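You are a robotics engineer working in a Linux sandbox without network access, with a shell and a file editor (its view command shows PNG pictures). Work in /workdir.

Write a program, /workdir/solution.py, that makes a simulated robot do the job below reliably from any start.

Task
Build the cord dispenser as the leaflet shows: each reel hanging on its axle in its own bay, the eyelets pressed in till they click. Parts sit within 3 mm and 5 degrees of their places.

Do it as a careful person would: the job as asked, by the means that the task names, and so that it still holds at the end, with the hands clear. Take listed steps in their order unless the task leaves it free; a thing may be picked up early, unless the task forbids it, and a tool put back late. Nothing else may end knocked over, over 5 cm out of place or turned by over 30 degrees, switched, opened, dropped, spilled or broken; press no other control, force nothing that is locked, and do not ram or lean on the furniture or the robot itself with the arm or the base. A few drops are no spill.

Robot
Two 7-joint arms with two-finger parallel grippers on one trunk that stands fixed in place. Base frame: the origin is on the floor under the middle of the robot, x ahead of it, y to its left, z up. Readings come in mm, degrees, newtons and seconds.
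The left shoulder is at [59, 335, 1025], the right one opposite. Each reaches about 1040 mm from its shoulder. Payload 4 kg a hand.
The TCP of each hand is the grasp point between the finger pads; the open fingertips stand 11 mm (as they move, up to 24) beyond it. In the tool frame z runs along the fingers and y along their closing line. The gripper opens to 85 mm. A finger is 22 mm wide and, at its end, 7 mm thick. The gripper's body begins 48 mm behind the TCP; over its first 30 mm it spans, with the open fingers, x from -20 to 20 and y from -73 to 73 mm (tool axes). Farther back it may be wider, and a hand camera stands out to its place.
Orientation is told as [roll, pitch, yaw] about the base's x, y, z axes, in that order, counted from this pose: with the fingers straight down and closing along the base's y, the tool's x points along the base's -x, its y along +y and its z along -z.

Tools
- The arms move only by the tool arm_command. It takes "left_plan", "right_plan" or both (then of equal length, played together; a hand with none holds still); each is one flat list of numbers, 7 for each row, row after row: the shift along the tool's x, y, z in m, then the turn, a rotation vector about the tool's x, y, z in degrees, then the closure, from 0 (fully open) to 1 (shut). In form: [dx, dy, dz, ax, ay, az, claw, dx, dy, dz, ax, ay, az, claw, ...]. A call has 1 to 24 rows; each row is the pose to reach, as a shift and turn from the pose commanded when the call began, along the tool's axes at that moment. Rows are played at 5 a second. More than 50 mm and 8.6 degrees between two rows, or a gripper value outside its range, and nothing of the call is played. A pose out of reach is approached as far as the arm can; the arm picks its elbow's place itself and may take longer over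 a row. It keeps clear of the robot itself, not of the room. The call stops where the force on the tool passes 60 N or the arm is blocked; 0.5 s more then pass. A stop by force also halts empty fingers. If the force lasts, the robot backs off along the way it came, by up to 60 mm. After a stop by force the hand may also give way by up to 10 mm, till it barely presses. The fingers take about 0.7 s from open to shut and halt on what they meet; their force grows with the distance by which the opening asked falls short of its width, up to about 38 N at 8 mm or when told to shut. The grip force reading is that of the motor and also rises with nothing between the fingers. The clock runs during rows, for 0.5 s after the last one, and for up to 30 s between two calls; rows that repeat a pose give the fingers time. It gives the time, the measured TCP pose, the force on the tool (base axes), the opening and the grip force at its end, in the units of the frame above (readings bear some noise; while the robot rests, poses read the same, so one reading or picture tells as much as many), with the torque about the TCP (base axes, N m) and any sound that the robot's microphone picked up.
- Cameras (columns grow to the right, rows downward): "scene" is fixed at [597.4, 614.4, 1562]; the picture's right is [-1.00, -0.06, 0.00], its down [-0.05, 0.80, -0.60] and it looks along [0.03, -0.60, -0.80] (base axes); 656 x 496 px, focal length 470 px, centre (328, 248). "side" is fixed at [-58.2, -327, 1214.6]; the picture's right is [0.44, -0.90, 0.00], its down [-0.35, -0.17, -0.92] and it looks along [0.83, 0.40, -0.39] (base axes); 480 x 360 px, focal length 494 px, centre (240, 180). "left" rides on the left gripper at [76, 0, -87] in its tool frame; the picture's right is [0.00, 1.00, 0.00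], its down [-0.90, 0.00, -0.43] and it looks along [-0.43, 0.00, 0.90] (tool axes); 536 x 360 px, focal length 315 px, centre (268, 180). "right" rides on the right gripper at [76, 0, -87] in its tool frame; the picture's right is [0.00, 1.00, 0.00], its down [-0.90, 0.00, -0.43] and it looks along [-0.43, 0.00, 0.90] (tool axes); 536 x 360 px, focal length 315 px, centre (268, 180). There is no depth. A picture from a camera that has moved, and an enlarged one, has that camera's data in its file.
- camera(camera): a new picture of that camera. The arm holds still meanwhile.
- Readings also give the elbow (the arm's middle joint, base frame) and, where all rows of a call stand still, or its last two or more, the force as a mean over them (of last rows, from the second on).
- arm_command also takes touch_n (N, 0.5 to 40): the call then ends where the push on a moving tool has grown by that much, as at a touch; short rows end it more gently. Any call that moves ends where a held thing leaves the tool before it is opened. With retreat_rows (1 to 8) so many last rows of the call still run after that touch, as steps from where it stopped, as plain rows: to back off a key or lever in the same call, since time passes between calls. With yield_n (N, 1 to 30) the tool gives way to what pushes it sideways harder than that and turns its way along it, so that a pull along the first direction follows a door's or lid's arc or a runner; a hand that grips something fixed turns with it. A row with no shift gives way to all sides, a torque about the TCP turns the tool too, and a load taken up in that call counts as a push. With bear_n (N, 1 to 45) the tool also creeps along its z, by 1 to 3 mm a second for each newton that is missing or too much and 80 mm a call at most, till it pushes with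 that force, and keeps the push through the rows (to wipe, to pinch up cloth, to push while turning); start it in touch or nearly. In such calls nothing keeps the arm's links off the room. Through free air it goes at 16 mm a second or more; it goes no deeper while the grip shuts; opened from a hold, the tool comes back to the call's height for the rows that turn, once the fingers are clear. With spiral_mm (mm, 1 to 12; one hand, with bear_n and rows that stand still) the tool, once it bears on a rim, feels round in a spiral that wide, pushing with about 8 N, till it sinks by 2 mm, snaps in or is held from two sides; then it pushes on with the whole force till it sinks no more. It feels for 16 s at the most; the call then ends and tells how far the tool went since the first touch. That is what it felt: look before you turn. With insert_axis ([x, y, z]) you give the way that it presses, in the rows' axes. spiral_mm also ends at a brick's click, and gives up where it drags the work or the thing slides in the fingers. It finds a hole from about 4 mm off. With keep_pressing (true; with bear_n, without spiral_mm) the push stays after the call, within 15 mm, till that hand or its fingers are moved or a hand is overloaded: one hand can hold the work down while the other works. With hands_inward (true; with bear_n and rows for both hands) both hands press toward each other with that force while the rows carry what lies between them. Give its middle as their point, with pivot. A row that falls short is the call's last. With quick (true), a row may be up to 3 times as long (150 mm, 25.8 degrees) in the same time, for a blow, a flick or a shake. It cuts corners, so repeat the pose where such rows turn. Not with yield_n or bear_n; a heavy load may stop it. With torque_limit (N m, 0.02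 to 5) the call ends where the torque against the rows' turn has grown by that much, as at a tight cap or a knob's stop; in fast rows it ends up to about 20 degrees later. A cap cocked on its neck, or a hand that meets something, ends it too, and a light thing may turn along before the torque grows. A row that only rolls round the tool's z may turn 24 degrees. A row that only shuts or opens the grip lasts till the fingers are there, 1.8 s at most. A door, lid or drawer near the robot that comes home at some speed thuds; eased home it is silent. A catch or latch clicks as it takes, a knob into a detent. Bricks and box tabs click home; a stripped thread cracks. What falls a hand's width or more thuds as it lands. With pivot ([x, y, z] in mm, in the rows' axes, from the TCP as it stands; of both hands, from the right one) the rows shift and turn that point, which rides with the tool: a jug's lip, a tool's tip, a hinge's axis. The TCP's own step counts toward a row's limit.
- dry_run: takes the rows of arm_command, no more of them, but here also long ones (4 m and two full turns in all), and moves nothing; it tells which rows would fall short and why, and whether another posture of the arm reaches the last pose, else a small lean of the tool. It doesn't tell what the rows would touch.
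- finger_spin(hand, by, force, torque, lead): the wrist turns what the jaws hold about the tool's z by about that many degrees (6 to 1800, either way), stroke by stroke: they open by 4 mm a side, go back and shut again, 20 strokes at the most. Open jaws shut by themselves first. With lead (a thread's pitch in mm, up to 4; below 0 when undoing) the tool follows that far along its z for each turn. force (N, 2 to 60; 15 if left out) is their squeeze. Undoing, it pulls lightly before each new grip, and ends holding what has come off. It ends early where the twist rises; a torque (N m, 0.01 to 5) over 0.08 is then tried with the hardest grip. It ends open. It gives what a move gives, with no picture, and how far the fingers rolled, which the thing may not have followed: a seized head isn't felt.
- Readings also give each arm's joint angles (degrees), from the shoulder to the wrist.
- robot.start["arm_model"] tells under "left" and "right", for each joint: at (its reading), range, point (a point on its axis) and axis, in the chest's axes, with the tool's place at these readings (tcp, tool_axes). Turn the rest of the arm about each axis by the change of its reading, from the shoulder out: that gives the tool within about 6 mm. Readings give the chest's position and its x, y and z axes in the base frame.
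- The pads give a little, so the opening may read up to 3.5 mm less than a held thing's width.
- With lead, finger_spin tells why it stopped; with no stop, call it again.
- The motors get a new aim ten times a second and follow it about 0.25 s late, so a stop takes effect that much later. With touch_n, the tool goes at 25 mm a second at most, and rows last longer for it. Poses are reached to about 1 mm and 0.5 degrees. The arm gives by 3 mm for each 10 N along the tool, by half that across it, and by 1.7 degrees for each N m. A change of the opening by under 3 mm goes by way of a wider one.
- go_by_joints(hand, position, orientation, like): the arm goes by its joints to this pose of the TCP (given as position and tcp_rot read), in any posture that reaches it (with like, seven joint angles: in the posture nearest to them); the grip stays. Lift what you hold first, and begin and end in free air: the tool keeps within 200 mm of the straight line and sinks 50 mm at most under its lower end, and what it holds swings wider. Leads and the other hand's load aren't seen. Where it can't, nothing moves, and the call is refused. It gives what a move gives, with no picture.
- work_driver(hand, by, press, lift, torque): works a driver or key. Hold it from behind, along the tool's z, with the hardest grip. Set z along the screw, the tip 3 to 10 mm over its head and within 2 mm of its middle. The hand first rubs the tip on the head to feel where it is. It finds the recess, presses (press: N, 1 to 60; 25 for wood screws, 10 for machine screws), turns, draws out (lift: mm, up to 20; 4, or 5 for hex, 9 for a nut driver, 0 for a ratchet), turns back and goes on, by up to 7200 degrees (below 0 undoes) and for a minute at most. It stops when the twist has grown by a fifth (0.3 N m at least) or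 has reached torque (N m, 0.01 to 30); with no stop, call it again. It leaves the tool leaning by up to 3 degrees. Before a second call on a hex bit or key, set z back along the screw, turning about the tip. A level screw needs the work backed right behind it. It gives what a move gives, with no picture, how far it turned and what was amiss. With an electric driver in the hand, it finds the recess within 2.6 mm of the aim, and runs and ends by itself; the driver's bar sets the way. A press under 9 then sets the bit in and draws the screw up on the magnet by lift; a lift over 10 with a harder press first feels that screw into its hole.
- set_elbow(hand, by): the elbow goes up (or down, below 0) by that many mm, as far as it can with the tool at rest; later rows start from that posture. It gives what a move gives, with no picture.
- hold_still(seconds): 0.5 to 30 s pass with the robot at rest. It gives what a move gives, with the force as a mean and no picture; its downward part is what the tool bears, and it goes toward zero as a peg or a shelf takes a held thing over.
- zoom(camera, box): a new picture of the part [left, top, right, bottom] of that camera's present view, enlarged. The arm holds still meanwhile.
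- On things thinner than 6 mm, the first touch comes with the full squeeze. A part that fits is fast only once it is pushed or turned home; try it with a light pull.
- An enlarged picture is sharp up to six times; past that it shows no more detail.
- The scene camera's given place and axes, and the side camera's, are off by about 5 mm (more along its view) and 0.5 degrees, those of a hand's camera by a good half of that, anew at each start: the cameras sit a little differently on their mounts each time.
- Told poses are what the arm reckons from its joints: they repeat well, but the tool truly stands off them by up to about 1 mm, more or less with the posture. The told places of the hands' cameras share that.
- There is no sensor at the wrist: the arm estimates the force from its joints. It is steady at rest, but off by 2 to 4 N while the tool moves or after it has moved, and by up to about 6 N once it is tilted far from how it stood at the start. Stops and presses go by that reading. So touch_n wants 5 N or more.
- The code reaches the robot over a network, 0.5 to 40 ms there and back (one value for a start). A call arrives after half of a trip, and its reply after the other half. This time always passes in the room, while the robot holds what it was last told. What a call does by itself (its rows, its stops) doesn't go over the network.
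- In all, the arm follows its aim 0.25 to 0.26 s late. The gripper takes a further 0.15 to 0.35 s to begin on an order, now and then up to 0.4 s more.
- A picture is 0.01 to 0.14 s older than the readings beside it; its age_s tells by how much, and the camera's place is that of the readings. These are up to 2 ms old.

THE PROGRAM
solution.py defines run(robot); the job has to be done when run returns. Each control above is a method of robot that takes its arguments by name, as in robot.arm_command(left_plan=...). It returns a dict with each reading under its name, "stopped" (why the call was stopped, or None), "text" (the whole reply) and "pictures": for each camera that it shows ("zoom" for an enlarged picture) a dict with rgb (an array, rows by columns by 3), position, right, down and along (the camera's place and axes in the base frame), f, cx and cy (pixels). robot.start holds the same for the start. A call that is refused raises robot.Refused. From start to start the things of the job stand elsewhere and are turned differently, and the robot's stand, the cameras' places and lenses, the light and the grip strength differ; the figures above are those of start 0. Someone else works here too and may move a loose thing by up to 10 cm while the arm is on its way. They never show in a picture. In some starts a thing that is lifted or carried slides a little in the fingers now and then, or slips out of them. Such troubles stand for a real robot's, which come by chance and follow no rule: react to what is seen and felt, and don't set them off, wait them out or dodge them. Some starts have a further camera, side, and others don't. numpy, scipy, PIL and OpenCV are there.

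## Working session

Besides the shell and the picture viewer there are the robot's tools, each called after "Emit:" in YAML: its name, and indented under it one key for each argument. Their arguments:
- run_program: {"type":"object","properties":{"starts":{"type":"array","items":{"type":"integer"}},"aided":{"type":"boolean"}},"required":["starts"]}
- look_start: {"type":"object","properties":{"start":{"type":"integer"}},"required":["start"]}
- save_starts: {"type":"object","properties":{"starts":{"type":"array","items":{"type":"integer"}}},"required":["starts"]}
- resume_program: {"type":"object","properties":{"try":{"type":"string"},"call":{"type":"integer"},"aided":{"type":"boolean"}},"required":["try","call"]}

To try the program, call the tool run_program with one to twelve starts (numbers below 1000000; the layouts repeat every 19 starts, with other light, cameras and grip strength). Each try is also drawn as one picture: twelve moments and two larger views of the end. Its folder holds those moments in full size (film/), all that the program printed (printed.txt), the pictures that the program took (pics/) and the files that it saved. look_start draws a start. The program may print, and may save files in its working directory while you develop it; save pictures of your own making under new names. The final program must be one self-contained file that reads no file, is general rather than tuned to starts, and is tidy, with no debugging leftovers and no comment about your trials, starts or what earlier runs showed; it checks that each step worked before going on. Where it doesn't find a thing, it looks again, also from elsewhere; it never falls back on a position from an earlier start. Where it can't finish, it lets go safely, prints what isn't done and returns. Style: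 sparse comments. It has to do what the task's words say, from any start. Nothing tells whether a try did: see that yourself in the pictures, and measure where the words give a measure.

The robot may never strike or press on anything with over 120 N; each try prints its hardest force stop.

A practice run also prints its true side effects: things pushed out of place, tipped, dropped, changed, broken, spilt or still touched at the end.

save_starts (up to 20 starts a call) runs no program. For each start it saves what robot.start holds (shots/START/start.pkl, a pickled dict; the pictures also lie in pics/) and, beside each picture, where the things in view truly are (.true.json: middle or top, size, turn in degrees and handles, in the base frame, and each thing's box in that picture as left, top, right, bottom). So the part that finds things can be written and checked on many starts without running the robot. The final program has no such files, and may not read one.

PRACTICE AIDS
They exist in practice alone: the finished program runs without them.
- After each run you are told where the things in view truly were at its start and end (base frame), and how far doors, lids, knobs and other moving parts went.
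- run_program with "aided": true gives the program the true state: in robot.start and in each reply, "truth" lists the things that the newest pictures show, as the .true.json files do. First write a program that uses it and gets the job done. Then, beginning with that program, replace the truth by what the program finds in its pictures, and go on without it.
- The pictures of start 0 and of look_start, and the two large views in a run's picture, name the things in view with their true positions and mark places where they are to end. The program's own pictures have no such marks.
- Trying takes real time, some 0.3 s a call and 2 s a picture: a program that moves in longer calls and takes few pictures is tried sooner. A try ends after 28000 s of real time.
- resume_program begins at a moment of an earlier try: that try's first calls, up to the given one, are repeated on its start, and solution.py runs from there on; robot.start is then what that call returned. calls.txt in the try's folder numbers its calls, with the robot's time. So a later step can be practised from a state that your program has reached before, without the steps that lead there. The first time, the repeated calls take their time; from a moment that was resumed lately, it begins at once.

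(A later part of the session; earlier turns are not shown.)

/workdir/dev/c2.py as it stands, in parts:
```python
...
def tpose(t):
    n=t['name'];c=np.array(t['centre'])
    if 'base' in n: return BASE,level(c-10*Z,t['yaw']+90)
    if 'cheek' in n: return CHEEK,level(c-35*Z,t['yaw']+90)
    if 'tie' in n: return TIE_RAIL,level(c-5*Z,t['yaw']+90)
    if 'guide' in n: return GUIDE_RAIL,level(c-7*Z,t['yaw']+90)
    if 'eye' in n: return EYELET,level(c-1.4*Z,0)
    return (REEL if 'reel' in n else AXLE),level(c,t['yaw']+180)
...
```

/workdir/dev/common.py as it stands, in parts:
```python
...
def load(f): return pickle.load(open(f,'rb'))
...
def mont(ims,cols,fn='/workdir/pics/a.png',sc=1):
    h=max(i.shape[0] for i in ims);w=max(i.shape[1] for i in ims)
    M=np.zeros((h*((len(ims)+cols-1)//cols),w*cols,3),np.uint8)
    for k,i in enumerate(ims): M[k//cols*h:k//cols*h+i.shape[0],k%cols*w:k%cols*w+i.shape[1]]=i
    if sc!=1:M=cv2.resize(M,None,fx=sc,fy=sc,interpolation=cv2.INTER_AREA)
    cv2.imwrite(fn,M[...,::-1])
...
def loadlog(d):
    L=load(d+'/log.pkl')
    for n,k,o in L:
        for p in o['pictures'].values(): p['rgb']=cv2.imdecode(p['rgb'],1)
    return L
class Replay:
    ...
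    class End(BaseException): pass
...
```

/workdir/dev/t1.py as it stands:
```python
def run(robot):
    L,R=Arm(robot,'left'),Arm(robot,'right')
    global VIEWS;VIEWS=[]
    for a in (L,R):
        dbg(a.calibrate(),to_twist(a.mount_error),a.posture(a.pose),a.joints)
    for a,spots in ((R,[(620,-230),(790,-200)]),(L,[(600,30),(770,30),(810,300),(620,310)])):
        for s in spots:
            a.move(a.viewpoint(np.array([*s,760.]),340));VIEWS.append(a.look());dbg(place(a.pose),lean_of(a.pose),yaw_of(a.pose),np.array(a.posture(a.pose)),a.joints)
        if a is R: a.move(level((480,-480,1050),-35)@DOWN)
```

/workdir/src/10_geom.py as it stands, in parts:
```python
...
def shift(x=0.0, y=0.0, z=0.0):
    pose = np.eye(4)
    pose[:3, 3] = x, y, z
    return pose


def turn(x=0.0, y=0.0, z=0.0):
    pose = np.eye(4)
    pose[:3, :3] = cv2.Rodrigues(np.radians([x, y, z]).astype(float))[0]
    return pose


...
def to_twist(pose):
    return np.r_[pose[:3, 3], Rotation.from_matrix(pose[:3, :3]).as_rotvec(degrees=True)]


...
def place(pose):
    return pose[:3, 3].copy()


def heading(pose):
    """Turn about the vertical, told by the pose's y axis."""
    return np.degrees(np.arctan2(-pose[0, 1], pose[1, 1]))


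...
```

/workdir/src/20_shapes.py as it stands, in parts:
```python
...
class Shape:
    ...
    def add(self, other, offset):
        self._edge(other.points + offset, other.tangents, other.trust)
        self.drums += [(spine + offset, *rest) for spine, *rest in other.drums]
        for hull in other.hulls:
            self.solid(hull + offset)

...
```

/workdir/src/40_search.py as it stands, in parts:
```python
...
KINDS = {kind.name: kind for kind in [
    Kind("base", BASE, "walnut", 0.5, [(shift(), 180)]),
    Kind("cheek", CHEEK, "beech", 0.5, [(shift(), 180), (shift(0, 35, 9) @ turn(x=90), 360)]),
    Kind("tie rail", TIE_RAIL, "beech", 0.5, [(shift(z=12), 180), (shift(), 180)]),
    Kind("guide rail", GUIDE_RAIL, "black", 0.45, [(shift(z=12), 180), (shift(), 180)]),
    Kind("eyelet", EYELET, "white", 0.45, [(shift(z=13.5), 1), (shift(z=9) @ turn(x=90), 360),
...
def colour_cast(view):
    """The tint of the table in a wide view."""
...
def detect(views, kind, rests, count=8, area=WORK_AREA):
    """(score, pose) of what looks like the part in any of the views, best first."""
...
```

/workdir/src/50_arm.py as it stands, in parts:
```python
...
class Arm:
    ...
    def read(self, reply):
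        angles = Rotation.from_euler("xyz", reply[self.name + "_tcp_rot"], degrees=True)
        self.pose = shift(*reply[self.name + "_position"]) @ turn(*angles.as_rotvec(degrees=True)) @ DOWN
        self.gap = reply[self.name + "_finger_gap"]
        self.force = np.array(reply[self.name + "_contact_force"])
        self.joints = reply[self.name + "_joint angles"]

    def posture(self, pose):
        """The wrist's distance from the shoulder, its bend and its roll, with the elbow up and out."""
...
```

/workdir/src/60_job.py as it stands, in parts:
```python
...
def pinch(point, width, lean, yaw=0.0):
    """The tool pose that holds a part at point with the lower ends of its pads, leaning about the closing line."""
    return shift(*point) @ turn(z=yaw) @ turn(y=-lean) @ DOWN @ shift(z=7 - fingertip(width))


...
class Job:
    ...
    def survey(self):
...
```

View /workdir/runs/008_start0/film.png

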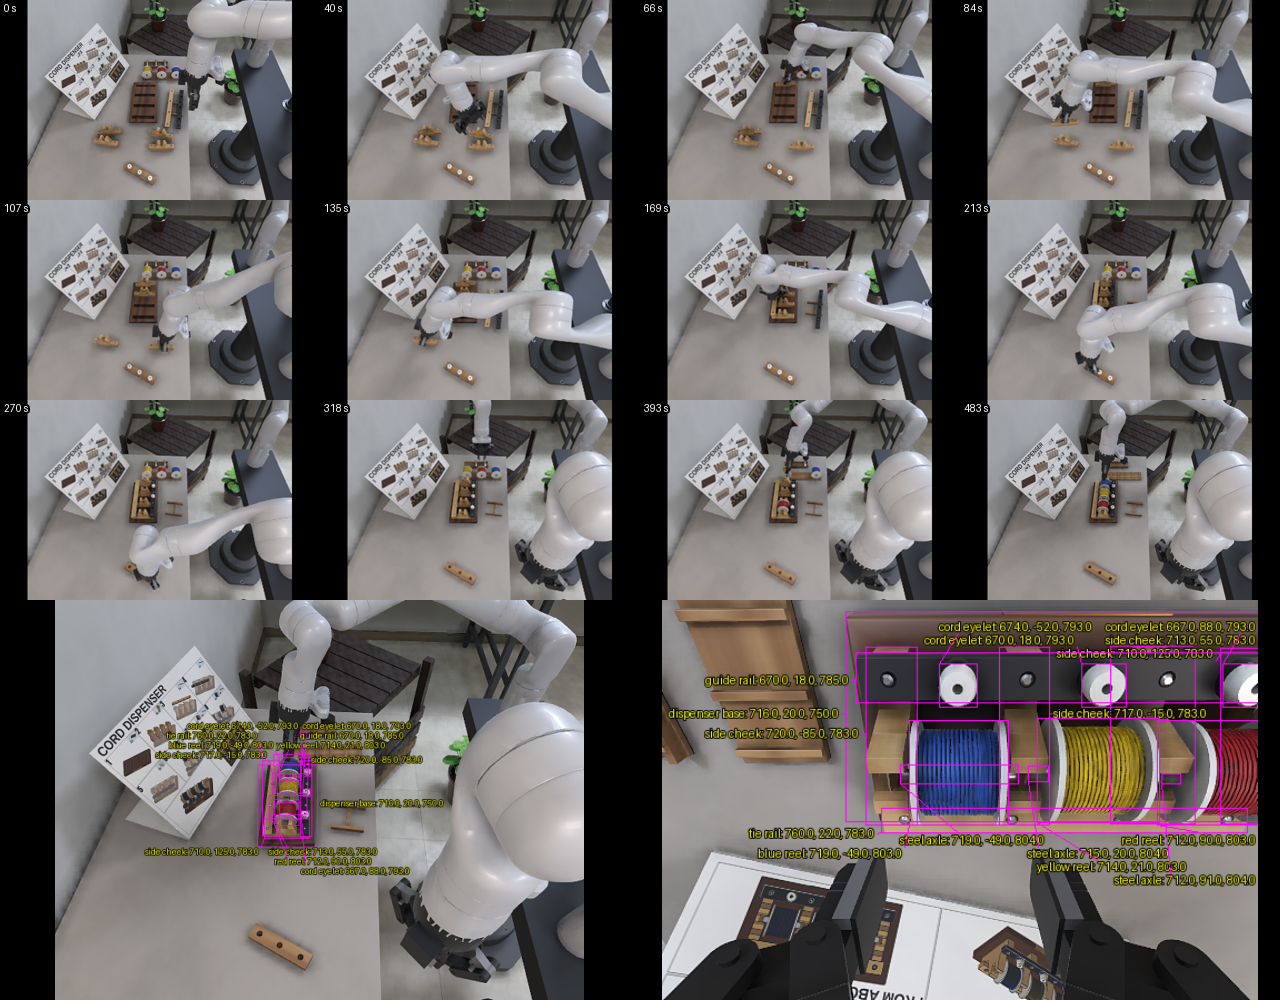

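Emit:
run_program:
  starts: [1,3,4,5,7,8]
  aided: true

```text
start 1: the program ran to its end; ended at 142 s after 100 calls; force stops 0; side effects: none; picture: runs/009_start1/film.png
truly, at the start (base frame, mm): dispenser base middle [757.0, 37.0, 750.0], turned -98.0 degrees; side cheek middle [598.0, 184.0, 775.0], turned -70.0 degrees; side cheek middle [578.0, 269.0, 775.0], turned -91.0 degrees; side cheek middle [737.0, 216.0, 775.0], turned -98.0 degrees; side cheek middle [770.0, 281.0, 775.0], turned -96.0 degrees; steel axle middle [677.0, -274.0, 761.0], turned 169.0 degrees; red reel middle [680.0, -179.0, 776.0], turned -177.0 degrees; steel axle middle [731.0, -285.0, 761.0], turned 169.0 degrees; yellow reel middle [765.0, -174.0, 776.0], turned -177.0 degrees; steel axle middle [785.0, -296.0, 761.0], turned 169.0 degrees; blue reel middle [595.0, -184.0, 776.0], turned -177.0 degrees; guide rail middle [545.0, 21.0, 759.0], turned -98.0 degrees; tie rail middle [599.0, 13.0, 757.0], turned -98.0 degrees; cord eyelet middle [665.0, 377.0, 755.0], turned -79.0 degrees; cord eyelet middle [714.0, 386.0, 755.0], turned -79.0 degrees; cord eyelet middle [764.0, 395.0, 755.0], turned -79.0 degrees
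truly, at the end (base frame, mm): dispenser base middle [757.0, 37.0, 750.0], turned -98.0 degrees; side cheek middle [752.0, 2.0, 783.0], turned -98.0 degrees; side cheek middle [772.0, 141.0, 783.0], turned -98.0 degrees; side cheek middle [742.0, -67.0, 783.0], turned -98.0 degrees; side cheek middle [762.0, 71.0, 783.0], turned -98.0 degrees; steel axle middle [677.0, -274.0, 761.0], turned 169.0 degrees; red reel middle [680.0, -179.0, 776.0], turned -177.0 degrees; steel axle middle [731.0, -285.0, 761.0], turned 169.0 degrees; yellow reel middle [765.0, -174.0, 776.0], turned -177.0 degrees; steel axle middle [785.0, -296.0, 761.0], turned 169.0 degrees; blue reel middle [595.0, -184.0, 776.0], turned -177.0 degrees; guide rail middle [545.0, 21.0, 759.0], turned -98.0 degrees; tie rail middle [599.0, 13.0, 757.0], turned -98.0 degrees; cord eyelet middle [665.0, 377.0, 755.0], turned -79.0 degrees; cord eyelet middle [714.0, 386.0, 755.0], turned -79.0 degrees; cord eyelet middle [764.0, 395.0, 755.0], turned -79.0 degrees
Traceback (most recent call last):
  File "solution.py", line 1087, in run
    _run(_L)
    ~~~~^^^^
  File "solution.py", line 1042, in run
    job.mount("tie rail", shift(PIN_X, 0, 38))
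    ~~~~~~~~~^^^^^^^^^^^^^^^^^^^^^^^^^^^^^^^^^
  File "solution.py", line 991, in mount
    arm, part.pose, grasp, twin = self.plan(part, self.base @ seat)
                                  ~~~~~~~~~^^^^^^^^^^^^^^^^^^^^^^^^
  File "solution.py", line 915, in plan
    raise Setback(f"the {part.kind.name} is out of reach")
<run_path>.Setback: the tie rail is out of reach

start 3: the program ran to its end; ended at 139 s after 100 calls; force stops 0; side effects: none; picture: runs/009_start3/film.png
truly, at the start (base frame, mm): dispenser base middle [730.0, 45.0, 750.0], turned -94.0 degrees; side cheek middle [599.0, 229.0, 775.0], turned -92.0 degrees; side cheek middle [583.0, 288.0, 775.0], turned -94.0 degrees; side cheek middle [758.0, 216.0, 775.0], turned -79.0 degrees; side cheek middle [820.0, 288.0, 775.0], turned -84.0 degrees; steel axle middle [632.0, -304.0, 761.0], turned -169.0 degrees; red reel middle [625.0, -174.0, 776.0], turned -173.0 degrees; steel axle middle [686.0, -294.0, 761.0], turned -169.0 degrees; yellow reel middle [710.0, -163.0, 776.0], turned -173.0 degrees; steel axle middle [740.0, -283.0, 761.0], turned -169.0 degrees; blue reel middle [541.0, -184.0, 776.0], turned -173.0 degrees; guide rail middle [532.0, 53.0, 759.0], turned -83.0 degrees; tie rail middle [586.0, 60.0, 757.0], turned -83.0 degrees; cord eyelet middle [670.0, 399.0, 755.0], turned -124.0 degrees; cord eyelet middle [712.0, 371.0, 755.0], turned -124.0 degrees; cord eyelet middle [753.0, 343.0, 755.0], turned -124.0 degrees
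truly, at the end (base frame, mm): dispenser base middle [731.0, 45.0, 750.0], turned -95.0 degrees; side cheek middle [728.0, 11.0, 783.0], turned -95.0 degrees; side cheek middle [739.0, 150.0, 783.0], turned -95.0 degrees; side cheek middle [722.0, -59.0, 783.0], turned -95.0 degrees; side cheek middle [734.0, 80.0, 783.0], turned -95.0 degrees; steel axle middle [632.0, -304.0, 761.0], turned -169.0 degrees; red reel middle [625.0, -174.0, 776.0], turned -173.0 degrees; steel axle middle [686.0, -294.0, 761.0], turned -169.0 degrees; yellow reel middle [710.0, -163.0, 776.0], turned -173.0 degrees; steel axle middle [740.0, -283.0, 761.0], turned -169.0 degrees; blue reel middle [541.0, -184.0, 776.0], turned -173.0 degrees; guide rail middle [532.0, 53.0, 759.0], turned -83.0 degrees; tie rail middle [586.0, 60.0, 757.0], turned -83.0 degrees; cord eyelet middle [670.0, 399.0, 755.0], turned -124.0 degrees; cord eyelet middle [712.0, 371.0, 755.0], turned -124.0 degrees; cord eyelet middle [753.0, 343.0, 755.0], turned -124.0 degrees
Traceback (most recent call last):
  File "solution.py", line 1087, in run
    _run(_L)
    ~~~~^^^^
  File "solution.py", line 1042, in run
    job.mount("tie rail", shift(PIN_X, 0, 38))
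    ~~~~~~~~~^^^^^^^^^^^^^^^^^^^^^^^^^^^^^^^^^
  File "solution.py", line 991, in mount
    arm, part.pose, grasp, twin = self.plan(part, self.base @ seat)
                                  ~~~~~~~~~^^^^^^^^^^^^^^^^^^^^^^^^
  File "solution.py", line 915, in plan
    raise Setback(f"the {part.kind.name} is out of reach")
<run_path>.Setback: the tie rail is out of reach

start 4: the program ran to its end; ended at 138 s after 98 calls; force stops 0; side effects: none; picture: runs/009_start4/film.png
truly, at the start (base frame, mm): dispenser base middle [732.0, 47.0, 750.0], turned -89.0 degrees; side cheek middle [577.0, 190.0, 775.0], turned -103.0 degrees; side cheek middle [583.0, 270.0, 775.0], turned -82.0 degrees; side cheek middle [732.0, 229.0, 775.0], turned -96.0 degrees; side cheek middle [741.0, 278.0, 775.0], turned -94.0 degrees; steel axle middle [585.0, -255.0, 761.0], turned 178.0 degrees; red reel middle [701.0, -169.0, 776.0], turned 177.0 degrees; steel axle middle [640.0, -257.0, 761.0], turned 178.0 degrees; yellow reel middle [786.0, -173.0, 776.0], turned 177.0 degrees; steel axle middle [695.0, -259.0, 761.0], turned 178.0 degrees; blue reel middle [616.0, -165.0, 776.0], turned 177.0 degrees; guide rail middle [558.0, 24.0, 759.0], turned -100.0 degrees; tie rail middle [611.0, 15.0, 757.0], turned -100.0 degrees; cord eyelet middle [586.0, 358.0, 755.0], turned -73.0 degrees; cord eyelet middle [633.0, 372.0, 755.0], turned -73.0 degrees; cord eyelet middle [681.0, 387.0, 755.0], turned -73.0 degrees
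truly, at the end (base frame, mm): dispenser base middle [732.0, 47.0, 750.0], turned -89.0 degrees; side cheek middle [732.0, 12.0, 783.0], turned -89.0 degrees; side cheek middle [730.0, 153.0, 783.0], turned -89.0 degrees; side cheek middle [733.0, -57.0, 783.0], turned -89.0 degrees; side cheek middle [731.0, 83.0, 783.0], turned -89.0 degrees; steel axle middle [585.0, -255.0, 761.0], turned 178.0 degrees; red reel middle [701.0, -169.0, 776.0], turned 177.0 degrees; steel axle middle [640.0, -257.0, 761.0], turned 178.0 degrees; yellow reel middle [786.0, -173.0, 776.0], turned 177.0 degrees; steel axle middle [695.0, -259.0, 761.0], turned 178.0 degrees; blue reel middle [616.0, -165.0, 776.0], turned 177.0 degrees; guide rail middle [558.0, 24.0, 759.0], turned -100.0 degrees; tie rail middle [611.0, 15.0, 757.0], turned -100.0 degrees; cord eyelet middle [586.0, 358.0, 755.0], turned -73.0 degrees; cord eyelet middle [633.0, 372.0, 755.0], turned -73.0 degrees; cord eyelet middle [681.0, 387.0, 755.0], turned -73.0 degrees
Traceback (most recent call last):
  File "solution.py", line 1087, in run
    _run(_L)
    ~~~~^^^^
  File "solution.py", line 1042, in run
    job.mount("tie rail", shift(PIN_X, 0, 38))
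    ~~~~~~~~~^^^^^^^^^^^^^^^^^^^^^^^^^^^^^^^^^
  File "solution.py", line 990, in mount
    part = self.choose(name)
  File "solution.py", line 987, in choose
    return min((p for p in self.parts if p.kind.name == name and p.seat is None), key=lambda p: norm(place(p.pose) - place(self.base)))
ValueError: min() iterable argument is empty

start 5: the program ran to its end; ended at 141 s after 101 calls; force stops 0; side effects: none; picture: runs/009_start5/film.png
truly, at the start (base frame, mm): dispenser base middle [741.0, 30.0, 750.0], turned -104.0 degrees; side cheek middle [618.0, 218.0, 775.0], turned -76.0 degrees; side cheek middle [576.0, 277.0, 775.0], turned -88.0 degrees; side cheek middle [748.0, 208.0, 775.0], turned -82.0 degrees; side cheek middle [718.0, 281.0, 775.0], turned -79.0 degrees; steel axle middle [560.0, -288.0, 761.0], turned 177.0 degrees; red reel middle [669.0, -178.0, 776.0], turned 173.0 degrees; steel axle middle [615.0, -291.0, 761.0], turned 177.0 degrees; yellow reel middle [753.0, -189.0, 776.0], turned 173.0 degrees; steel axle middle [669.0, -294.0, 761.0], turned 177.0 degrees; blue reel middle [584.0, -167.0, 776.0], turned 173.0 degrees; guide rail middle [557.0, 51.0, 759.0], turned -90.0 degrees; tie rail middle [611.0, 51.0, 757.0], turned -90.0 degrees; cord eyelet middle [582.0, 381.0, 755.0], turned -98.0 degrees; cord eyelet middle [632.0, 374.0, 755.0], turned -98.0 degrees; cord eyelet middle [681.0, 367.0, 755.0], turned -98.0 degrees
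truly, at the end (base frame, mm): dispenser base middle [742.0, 29.0, 750.0], turned -103.0 degrees; side cheek middle [734.0, -5.0, 783.0], turned -104.0 degrees; side cheek middle [767.0, 131.0, 783.0], turned -104.0 degrees; side cheek middle [718.0, -73.0, 783.0], turned -103.0 degrees; side cheek middle [750.0, 63.0, 783.0], turned -104.0 degrees; steel axle middle [560.0, -288.0, 761.0], turned 177.0 degrees; red reel middle [669.0, -178.0, 776.0], turned 173.0 degrees; steel axle middle [615.0, -291.0, 761.0], turned 177.0 degrees; yellow reel middle [753.0, -189.0, 776.0], turned 173.0 degrees; steel axle middle [669.0, -294.0, 761.0], turned 177.0 degrees; blue reel middle [584.0, -167.0, 776.0], turned 173.0 degrees; guide rail middle [557.0, 51.0, 759.0], turned -90.0 degrees; tie rail middle [611.0, 51.0, 757.0], turned -90.0 degrees; cord eyelet middle [582.0, 381.0, 755.0], turned -98.0 degrees; cord eyelet middle [632.0, 374.0, 755.0], turned -98.0 degrees; cord eyelet middle [681.0, 367.0, 755.0], turned -98.0 degrees
Traceback (most recent call last):
  File "solution.py", line 1087, in run
    _run(_L)
    ~~~~^^^^
  File "solution.py", line 1042, in run
    job.mount("tie rail", shift(PIN_X, 0, 38))
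    ~~~~~~~~~^^^^^^^^^^^^^^^^^^^^^^^^^^^^^^^^^
  File "solution.py", line 991, in mount
    arm, part.pose, grasp, twin = self.plan(part, self.base @ seat)
                                  ~~~~~~~~~^^^^^^^^^^^^^^^^^^^^^^^^
  File "solution.py", line 915, in plan
    raise Setback(f"the {part.kind.name} is out of reach")
<run_path>.Setback: the tie rail is out of reach

start 7: the program ran to its end; ended at 136 s after 98 calls; force stops 0; side effects: none; picture: runs/009_start7/film.png
truly, at the start (base frame, mm): dispenser base middle [723.0, 44.0, 750.0], turned -94.0 degrees; side cheek middle [564.0, 200.0, 775.0], turned -100.0 degrees; side cheek middle [623.0, 266.0, 775.0], turned -93.0 degrees; side cheek middle [838.0, 209.0, 775.0], turned -89.0 degrees; side cheek middle [793.0, 272.0, 775.0], turned -84.0 degrees; steel axle middle [642.0, -284.0, 761.0], turned 168.0 degrees; red reel middle [670.0, -171.0, 776.0], turned 179.0 degrees; steel axle middle [696.0, -295.0, 761.0], turned 168.0 degrees; yellow reel middle [755.0, -172.0, 776.0], turned 179.0 degrees; steel axle middle [749.0, -307.0, 761.0], turned 168.0 degrees; blue reel middle [585.0, -169.0, 776.0], turned 179.0 degrees; guide rail middle [556.0, 14.0, 759.0], turned -88.0 degrees; tie rail middle [610.0, 15.0, 757.0], turned -88.0 degrees; cord eyelet middle [618.0, 326.0, 755.0], turned -81.0 degrees; cord eyelet middle [667.0, 334.0, 755.0], turned -81.0 degrees; cord eyelet middle [717.0, 342.0, 755.0], turned -81.0 degrees
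truly, at the end (base frame, mm): dispenser base middle [723.0, 44.0, 750.0], turned -94.0 degrees; side cheek middle [720.0, 10.0, 783.0], turned -94.0 degrees; side cheek middle [730.0, 149.0, 783.0], turned -94.0 degrees; side cheek middle [716.0, -60.0, 783.0], turned -94.0 degrees; side cheek middle [725.0, 79.0, 783.0], turned -94.0 degrees; steel axle middle [642.0, -284.0, 761.0], turned 168.0 degrees; red reel middle [670.0, -171.0, 776.0], turned 179.0 degrees; steel axle middle [696.0, -295.0, 761.0], turned 168.0 degrees; yellow reel middle [755.0, -172.0, 776.0], turned 179.0 degrees; steel axle middle [749.0, -307.0, 761.0], turned 168.0 degrees; blue reel middle [585.0, -169.0, 776.0], turned 179.0 degrees; guide rail middle [556.0, 14.0, 759.0], turned -88.0 degrees; tie rail middle [610.0, 15.0, 757.0], turned -88.0 degrees; cord eyelet middle [618.0, 326.0, 755.0], turned -81.0 degrees; cord eyelet middle [667.0, 334.0, 755.0], turned -81.0 degrees; cord eyelet middle [717.0, 342.0, 755.0], turned -81.0 degrees
Traceback (most recent call last):
  File "solution.py", line 1087, in run
    _run(_L)
    ~~~~^^^^
  File "solution.py", line 1042, in run
    job.mount("tie rail", shift(PIN_X, 0, 38))
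    ~~~~~~~~~^^^^^^^^^^^^^^^^^^^^^^^^^^^^^^^^^
  File "solution.py", line 991, in mount
    arm, part.pose, grasp, twin = self.plan(part, self.base @ seat)
                                  ~~~~~~~~~^^^^^^^^^^^^^^^^^^^^^^^^
  File "solution.py", line 915, in plan
    raise Setback(f"the {part.kind.name} is out of reach")
<run_path>.Setback: the tie rail is out of reach

start 8: the program ran to its end; ended at 18 s after 18 calls; force stops 0; side effects: none; picture: runs/009_start8/film.png
truly, at the start (base frame, mm): dispenser base middle [767.0, 32.0, 750.0], turned -65.0 degrees; side cheek middle [611.0, 225.0, 775.0], turned -94.0 degrees; side cheek middle [598.0, 294.0, 775.0], turned -92.0 degrees; side cheek middle [770.0, 221.0, 775.0], turned -92.0 degrees; side cheek middle [743.0, 291.0, 775.0], turned -91.0 degrees; steel axle middle [614.0, -268.0, 761.0], turned -177.0 degrees; red reel middle [718.0, -181.0, 776.0], turned 179.0 degrees; steel axle middle [669.0, -265.0, 761.0], turned -177.0 degrees; yellow reel middle [803.0, -182.0, 776.0], turned 179.0 degrees; steel axle middle [724.0, -262.0, 761.0], turned -177.0 degrees; blue reel middle [633.0, -179.0, 776.0], turned 179.0 degrees; guide rail middle [522.0, 58.0, 759.0], turned -89.0 degrees; tie rail middle [576.0, 59.0, 757.0], turned -89.0 degrees; cord eyelet middle [627.0, 344.0, 755.0], turned -64.0 degrees; cord eyelet middle [672.0, 365.0, 755.0], turned -64.0 degrees; cord eyelet middle [717.0, 387.0, 755.0], turned -64.0 degrees
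truly, at the end (base frame, mm): dispenser base middle [767.0, 32.0, 750.0], turned -65.0 degrees; side cheek middle [611.0, 225.0, 775.0], turned -94.0 degrees; side cheek middle [598.0, 294.0, 775.0], turned -92.0 degrees; side cheek middle [770.0, 221.0, 775.0], turned -92.0 degrees; side cheek middle [743.0, 291.0, 775.0], turned -91.0 degrees; steel axle middle [614.0, -268.0, 761.0], turned -177.0 degrees; red reel middle [718.0, -181.0, 776.0], turned 179.0 degrees; steel axle middle [669.0, -265.0, 761.0], turned -177.0 degrees; yellow reel middle [803.0, -182.0, 776.0], turned 179.0 degrees; steel axle middle [724.0, -262.0, 761.0], turned -177.0 degrees; blue reel middle [633.0, -179.0, 776.0], turned 179.0 degrees; guide rail middle [522.0, 58.0, 759.0], turned -89.0 degrees; tie rail middle [576.0, 59.0, 757.0], turned -89.0 degrees; cord eyelet middle [627.0, 344.0, 755.0], turned -64.0 degrees; cord eyelet middle [672.0, 365.0, 755.0], turned -64.0 degrees; cord eyelet middle [717.0, 387.0, 755.0], turned -64.0 degrees
Traceback (most recent call last):
  File "solution.py", line 1087, in run
    _run(_L)
    ~~~~^^^^
  File "solution.py", line 1041, in run
    job.mount("cheek", shift(0, y, 8))
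    ~~~~~~~~~^^^^^^^^^^^^^^^^^^^^^^^^^
  File "solution.py", line 991, in mount
    arm, part.pose, grasp, twin = self.plan(part, self.base @ seat)
                                  ~~~~~~~~~^^^^^^^^^^^^^^^^^^^^^^^^
  File "solution.py", line 915, in plan
    raise Setback(f"the {part.kind.name} is out of reach")
<run_path>.Setback: the cheek is out of reach
```

```bash
cd /workdir && cat dev/c2.py | head -14; python3 - <<'E'
import json,glob
f=glob.glob('/workdir/shots/0/pics/*scene*.true.json')[0]
t=json.load(open(f))
t=t if isinstance(t,list) else t.get('things',t)
seen=set()
for x in t:
    if x['name'] not in seen: seen.add(x['name']);print(x)
E
grep -h -E "plan|down|result" runs/009_start[135]/dbg.txt | cut -c1-150; head -22 runs/009_start4/dbg.txt | cut -c1-100
```

```text
exec(open('dev/common.py').read());exec(open('dev/t1.py').read())
def tpose(t):
    n=t['name'];c=np.array(t['centre'])
    if 'base' in n: return BASE,level(c-10*Z,t['yaw']+90)
    if 'cheek' in n: return CHEEK,level(c-35*Z,t['yaw']+90)
    if 'tie' in n: return TIE_RAIL,level(c-5*Z,t['yaw']+90)
    if 'guide' in n: return GUIDE_RAIL,level(c-7*Z,t['yaw']+90)
    if 'eye' in n: return EYELET,level(c-1.4*Z,0)
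    return (REEL if 'reel' in n else AXLE),level(c,t['yaw']+180)
NAMES={id(BASE):'base',id(CHEEK):'cheek',id(TIE_RAIL):'tie',id(GUIDE_RAIL):'guide',id(EYELET):'eye',id(REEL):'reel',id(AXLE):'axle'}
if __name__=='__main__':
  _d=dbg;cal=[];res={};ALL={}
  def dbg(*a):
    if len(a)==4: cal.append(a[1])
{'name': 'dispenser base', 'centre': [717.0, 20.0, 750.0], 'size': [260.0, 140.0, 20.0], 'yaw': -87.0, 'tilt': 0, 'foot_top_z': [740.0, 760.0], 'box': [251, 204, 324, 306]}
{'name': 'side cheek', 'centre': [617.0, 215.0, 775.0], 'size': [18.0, 110.0, 70.0], 'yaw': -102.0, 'tilt': 0, 'foot_top_z': [740.0, 810.0], 'box': [301, 315, 361, 350]}
{'name': 'steel axle', 'centre': [623.0, -275.0, 761.0], 'size': [10.0, 10.0, 63.0], 'yaw': -176.0, 'tilt': 90, 'foot_top_z': [755.0, 766.0], 'box': [338, 147, 343, 166]}
{'name': 'red reel', 'centre': [638.0, -178.0, 776.0], 'size': [56.0, 56.0, 46.0], 'yaw': -177.0, 'tilt': 90, 'foot_top_z': [746.0, 806.0], 'box': [320, 164, 344, 195]}
{'name': 'yellow reel', 'centre': [722.0, -173.0, 776.0], 'size': [56.0, 56.0, 46.0], 'yaw': -177.0, 'tilt': 90, 'foot_top_z': [746.0, 806.0], 'box': [284, 164, 309, 195]}
{'name': 'blue reel', 'centre': [553.0, -183.0, 776.0], 'size': [56.0, 56.0, 46.0], 'yaw': -177.0, 'tilt': 90, 'foot_top_z': [746.0, 806.0], 'box': [356, 164, 380, 195]}
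{'name': 'guide rail', 'centre': [528.0, 57.0, 759.0], 'size': [240.0, 22.0, 14.0], 'yaw': -94.0, 'tilt': 0, 'foot_top_z': [752.0, 766.0], 'box': [368, 223, 388, 321]}
{'name': 'tie rail', 'centre': [582.0, 53.0, 757.0], 'size': [240.0, 22.0, 10.0], 'yaw': -94.0, 'tilt': 0, 'foot_top_z': [752.0, 762.0], 'box': [340, 220, 363, 317]}
{'name': 'cord eyelet', 'centre': [649.0, 411.0, 755.0], 'size': [18.0, 18.0, 20.0], 'yaw': -115.0, 'tilt': 0, 'foot_top_z': [745.0, 764.0], 'box': [299, 435, 310, 448]}
[18]  plan cheek left 1.79 [ -3.27 -24.61   0.  ] [557.99  38.03 131.37] [674.35  55.84 128.13]
[34]   down False [ 0.37 -0.2  -0.27  0.04  0.07 -0.12] [-1.6  0.9  5.5]
[38]   result [-0.66  0.28 -0.06  0.03  0.48  0.12]
[38]  plan cheek left 1.88 [  5.22 -14.08   0.  ] [501.5   51.71  90.58] [696.16  66.34 145.33]
[55]   down False [ 0.31 -0.09  0.13  0.11  0.15 -0.06] [-2.2  1.8  7.4]
[59]   result [-0.92 -0.05  0.87  0.08  0.55 -0.31]
[59]  plan cheek left 1.52 [ -0.94 -15.02   0.  ] [634.55  53.9  157.05] [676.87  62.2  147.69]
[76]   down False [ 0.28 -0.21  0.02 -0.08  0.03  0.12] [-4.4  1.4  8.8]
[80]   result [-0.72 -0.2   0.54 -0.11  0.09  0.05]
[80]  plan cheek left 0.98 [  0.04 -10.08   0.  ] [475.72  45.2  126.73] [690.98  68.86 158.18]
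[96]   down False [-0.01 -0.33 -0.33 -0.16  0.09 -0.23] [-3.1  1.3  6.6]
[100]   result [-0.23 -0.17  0.62 -0.13  0.47 -0.35]
    arm, part.pose, grasp, twin = self.plan(part, self.base @ seat)
  File "solution.py", line 915, in plan
[18]  plan cheek left 1.33 [  3.6  -19.57   0.  ] [611.35  51.8  121.73] [679.93  61.36 128.43]
[34]   down False [ 0.02  0.07  0.15 -0.03  0.09  0.05] [-1.6  1.3  8.7]
[38]   result [-0.32  0.11  0.08 -0.02  0.19  0.18]
[38]  plan cheek left 1.07 [ -0.26 -15.13   0.  ] [474.35  42.86 117.29] [672.85  63.15 135.93]
[55]   down False [ 0.25  0.01 -0.1   0.1   0.25  0.07] [-3.   2.   8.9]
[59]   result [-0.74 -0.02  0.38 -0.14 -0.27 -0.31]
[59]  plan cheek left 1.33 [  1.47 -14.92   0.  ] [684.6   62.21 152.1 ] [648.27  58.93 137.77]
[75]   down False [ 0.   -0.31  0.4  -0.07 -0.05 -0.1 ] [-2.2  2.   8. ]
[79]   result [ 0.06 -0.25  0.54 -0.03 -0.09 -0.34]
[79]  plan cheek left 0.55 [-0.38 -5.33  0.  ] [502.89  50.27 140.24] [682.77  72.22 153.56]
[96]   down False [-1.71 -0.58  3.81 -0.11 -0.11 -0.41] [-7.7  2.2 12.6]
[100]   result [-1.32 -0.16  0.28 -0.12  0.06  0.27]
    arm, part.pose, grasp, twin = self.plan(part, self.base @ seat)
  File "solution.py", line 915, in plan
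[18]  plan cheek left 1.43 [  3.07 -19.68   0.  ] [603.02  50.69 122.85] [672.59  58.01 137.15]
[34]   down False [-0.68 -1.15  3.65  0.04 -0.44  0.01] [-7.3  3.3 10.6]
[38]   result [-0.85  0.25  1.78 -0.07 -0.27 -0.17]
[38]  plan cheek left 1.4 [  3.87 -14.44   0.  ] [503.74  49.16 101.95] [681.09  63.11 147.03]
[55]   down False [ 0.28 -0.54  0.1  -0.24  0.18 -0.18] [-3.3  1.3  8.6]
[59]   result [-0.91 -0.17  1.15  0.09  0.35 -0.25]
[59]  plan cheek left 1.19 [  2.93 -14.79   0.  ] [585.88  51.69 127.48] [666.46  59.94 150.86]
[76]   down False [ 0.01 -0.13  0.03 -0.01  0.03  0.16] [-0.8 -1.5  7. ]
[80]   result [-0.41 -0.29  0.36 -0.04 -0.06 -0.08]
[80]  plan cheek left 1.22 [ 0.52 -9.94  0.  ] [472.14  45.43 123.94] [686.33  67.74 161.94]
[97]   down False [ 0.7   0.28 -0.78  0.23  0.29 -0.31] [-2.3 -0.8  4.8]
[101]   result [-0.26  0.47  0.29  0.07  0.09 -0.14]
    arm, part.pose, grasp, twin = self.plan(part, self.base @ seat)
  File "solution.py", line 915, in plan
[2] cal 0.9
[4] cal 0.87
[18] cheek 0.84 [739.27 277.77 740.77] 175.65
[18] cheek 0.72 [576.03 189.26 739.39] 167.21
[18] cheek 0.69 [729.76 227.51 740.19] 174.39
[18] cheek 0.69 [581.83 268.93 740.54] 8.09
[18] eyelet 0.85 [679.98 385.94 753.2 ] 0.0
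[18] eyelet 0.82 [632.05 371.6  753.31] 0.0
[18] eyelet 0.77 [584.09 357.17 753.44] 0.0
[18]  plan cheek left 1.51 [ -2.21 -19.96   0.  ] [573.21  43.35 137.81] [690.5   64.28 126.14]
[22]   see cheek 0.72 1.72 [730.82 228.09 739.06] -5.69
[24]   gap 18.0 [-0.5  0.3 -3.3] [-0.1  -0.2   0.17 -0.31 -0.17 -0.12]
[28]   held 0.71 [ 0.24 -0.07 -4.91  0.01 -0.11 -0.15] gap 18.0
[28]   base 0.93 [730.19  47.01 739.52   0.01   0.06   0.53]
[28]   off [ 1.3   1.34 69.95  0.19 -0.47 -0.71]
[30]   held 0.73 [-0.13  0.05  0.04 -0.03  0.03  0.1 ] gap 18.0
[30]   base 0.91 [730.97  47.05 739.66   0.01   0.15   0.55]
[30]   off [-1.33 -0.63 24.41 -0.03 -0.03 -0.2 ]
[32]   held 0.73 [-0.06  0.03  0.02  0.02  0.02  0.04] gap 18.0
[32]   base 0.91 [730.87  47.26 739.77   0.02   0.17   0.53]
[32]   off [ 0.25 -0.22 17.13 -0.01 -0.03 -0.14]
[34]   down False [ 0.07  0.2  -0.19 -0.11  0.27  0.32] [1.3 0.6 9.6]
```

```bash
cd /workdir && for s in 1 3 4 5 7; do echo == $s; grep -h -E "held|TEXT" runs/009_start$s/dbg.txt | python3 -c "
import sys,re
for l in sys.stdin:
    m=re.search(r'held \S+ \[(.*)\]',l)
    if not m or max(abs(float(x)) for x in m.group(1).split())>1.3: print(l.rstrip()[:150])"; done; cat > /tmp/a.py <<'E'
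exec(open('/workdir/dev/common.py').read())
L=loadlog('/workdir/runs/009_start4')
ims=[L[0][2]['pictures']['right']['rgb']]
for i in range(5,19):
    n,k,o=L[i]
    if o['pictures']: ims.append(list(o['pictures'].values())[0]['rgb'])
mont(ims[:6],3,sc=.8)
E
python3 /tmp/a.py
```

```text
== 1
== 3
[49]   held 0.68 [-0.31 -0.1  -1.51 -0.25  0.74  0.12] gap 18.0
== 4
[28]   held 0.71 [ 0.24 -0.07 -4.91  0.01 -0.11 -0.15] gap 18.0
[48]   held 0.57 [ 0.04 -0.07 -3.08 -0.01  0.53 -0.11] gap 18.0
[50]   held 0.71 [ 0.23  0.   -3.83 -0.03 -0.6   0.02] gap 18.0
[88]   held 0.7 [ 0.1  -0.01 -6.93 -0.01  0.43 -0.04] gap 18.0
== 5
== 7
```

View /workdir/pics/a.png

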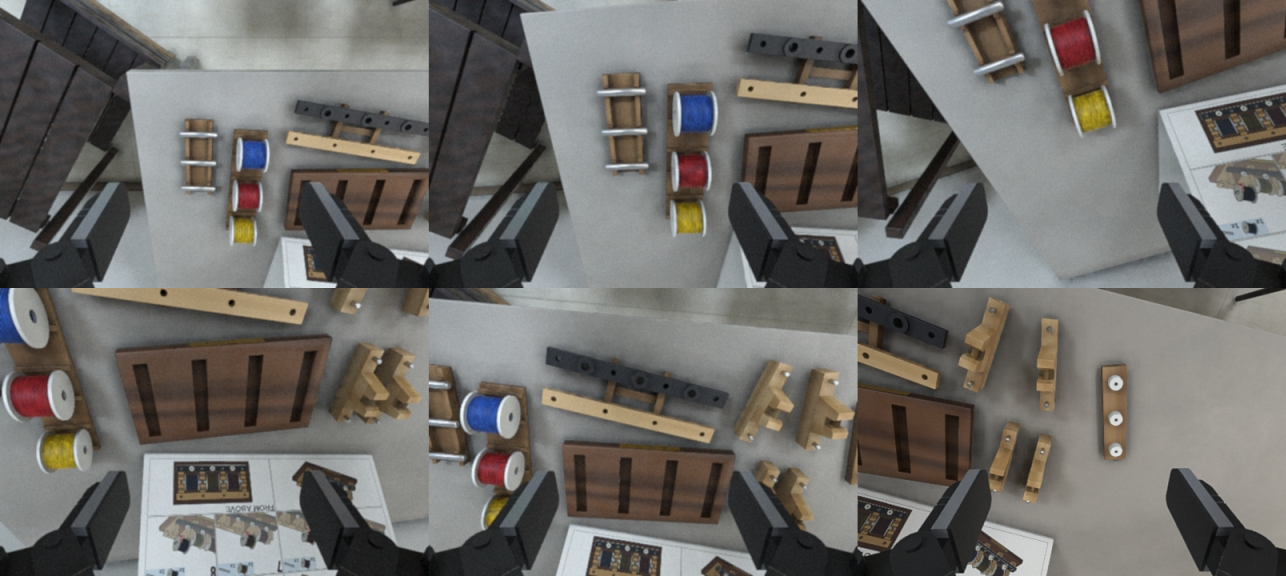

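```bash
cd /workdir && cat > /tmp/a.py <<'E'
exec(open('/workdir/dev/common.py').read())
r=Replay('/workdir/runs/009_start4')
job=Job(r);V=[]
_v=job.view_of
def vo(*a):
    V.append(_v(*a))
    if len(V)==6: raise r.End()
    return V[-1]
job.view_of=vo
try: job.survey()
except r.End: pass
print([a.cast for a in job.arms],[colour_cast(v) for v in V])
for n,v in (('tie rail',V[3]),('guide rail',V[3]),('red reel',V[0]),('axle',V[0])):
    k=KINDS[n];print(n,[(round(s,2),place(p).round()) for s,p in detect([v],k,k.rests[:1],3)])
print(to_twist(job.arms[1].mount_error))
E
python3 /tmp/a.py
```

```text
cal 0.9
cal 0.87Traceback (most recent call last):
  File "/tmp/a.py", line 12, in <module>
    print([a.cast for a in job.arms],[colour_cast(v) for v in V])
                                      ~~~~~~~~~~~^^^
  File "/workdir/src/40_search.py", line 73, in colour_cast
    tints = colours[colours[:, 2] > np.percentile(colours[:, 2], 30), :2]
                                    ~~~~~~~~~~~~~^^^^^^^^^^^^^^^^^^^
    return _quantile_unchecked(
        a, q, axis, out, overwrite_input, method, keepdims, weights)
    return _ureduce(a,
                    func=_quantile_ureduce_func,
    ...<5 lines>...
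                    overwrite_input=overwrite_input,
                    method=method)
    r = func(a, **kwargs)
    result = _quantile(arr,
                       quantiles=q,
    ...<2 lines>...
                       out=out,
                       weights=wgt)
    slices_having_nans = np.isnan(arr[-1, ...])
                                  ~~~^^^^^^^^^
IndexError: index -1 is out of bounds for axis 0 with size 0
```

```bash
cd /workdir && sed -i 's/^print(\[a.cast.*$/print([place(LENS@a.mount_error) for a in job.arms])/' /tmp/a.py && python3 /tmp/a.py; cat > /tmp/b.py <<'E'
__name__='x'
exec(open('/workdir/dev/c2.py').read())
for s in range(19):
    st=load(f'shots/{s}/start.pkl');t=json.load(open(glob.glob(f'shots/{s}/pics/*scene*.true.json')[0]))
    t=t if isinstance(t,list) else t['things']
    class R: start=st
    base=[tpose(x)[1] for x in t if 'base' in x['name']][0]
    out=[]
    for y,lean in ((0,0),(8,16),(62,16),(75,0)):
        best=99
        for n in ('left','right'):
            a=Arm(R,n)
            for tilt in range(0,30):
                if any(a.posture(base@shift(45,0,38+25)@turn(y=-tilt)@turn(z=f)@pinch((0,e*y,2),22,g*lean,90))[0]<722 for f in (0,) for e in (1,-1) for g in (1,-1)): best=min(best,tilt);break
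        out.append(best)
    print(s,place(base)[:2],round(heading(base)),a.shoulder,out)
E
python3 /tmp/b.py
```

```text
cal 0.9
cal 0.87
[array([ 74.39,  -3.58, -86.94]), array([ 76.97,  -0.28, -90.38])]
tie rail [(np.float64(0.0), array([610.,  15., 752.])), (np.float64(0.0), array([616.,  36., 752.])), (np.float64(0.0), array([610.,   0., 752.]))]
guide rail [(np.float64(0.0), array([559.,  24., 752.])), (np.float64(0.0), array([553., -11., 752.])), (np.float64(0.0), array([562.,  51., 752.]))]
red reel [(np.float64(0.0), array([ 702., -169.,  776.])), (np.float64(0.0), array([ 717., -172.,  776.])), (np.float64(0.0), array([ 687., -175.,  776.]))]
axle [(np.float64(0.0), array([ 710., -188.,  761.])), (np.float64(0.0), array([ 620., -184.,  761.])), (np.float64(0.0), array([ 640., -256.,  761.]))]
[-0.28  0.58 -3.47  0.41  0.04 -0.01]
0 [717.  20.] 3 [  59.  -335.2 1024.7] [11, 3, 0, 5]
1 [757.  37.] -8 [  59.8 -335.4 1024.9] [17, 13, 8, 14]
2 [764.  43.] -4 [  59.7 -335.4 1024.9] [17, 13, 11, 13]
3 [730.  45.] -4 [  58.  -335.1 1024.9] [11, 7, 5, 8]
4 [732.  47.] 1 [  57.8 -334.9 1024.6] [12, 5, 3, 7]
5 [741.  30.] -14 [  58.4 -335.2 1024.7] [14, 8, 1, 11]
6 [730.  27.] -2 [  58.3 -335.2 1025. ] [13, 7, 4, 8]
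7 [723.  44.] -4 [  58.7 -335.2 1024.9] [10, 5, 4, 6]
8 [767.  32.] 25 [  58.5 -335.  1024.7] [23, 5, 0, 9]
9 [764.  49.] 4 [  59.4 -335.2 1024.7] [17, 10, 7, 12]
10 [761.  32.] -17 [  57.9 -334.9 1024.7] [17, 11, 4, 15]
11 [708.  50.] 0 [  59.2 -335.2 1024.7] [8, 1, 0, 3]
12 [735.  36.] 1 [  60.5 -335.4 1024.7] [13, 6, 3, 8]
13 [763.  15.] 2 [  58.9 -335.2 1024.9] [20, 12, 9, 14]
14 [748.  26.] -2 [  59.9 -335.5 1024.8] [14, 9, 7, 10]
15 [733.  43.] 1 [  59.3 -335.2 1024.8] [12, 6, 3, 7]
16 [732.  32.] 2 [  57.7 -334.8 1024.8] [13, 6, 3, 7]
17 [735.  35.] 9 [  60.5 -335.4 1024.7] [14, 4, 0, 6]
18 [750.  25.] -12 [  60.3 -335.5 1025. ] [16, 9, 4, 12]
```

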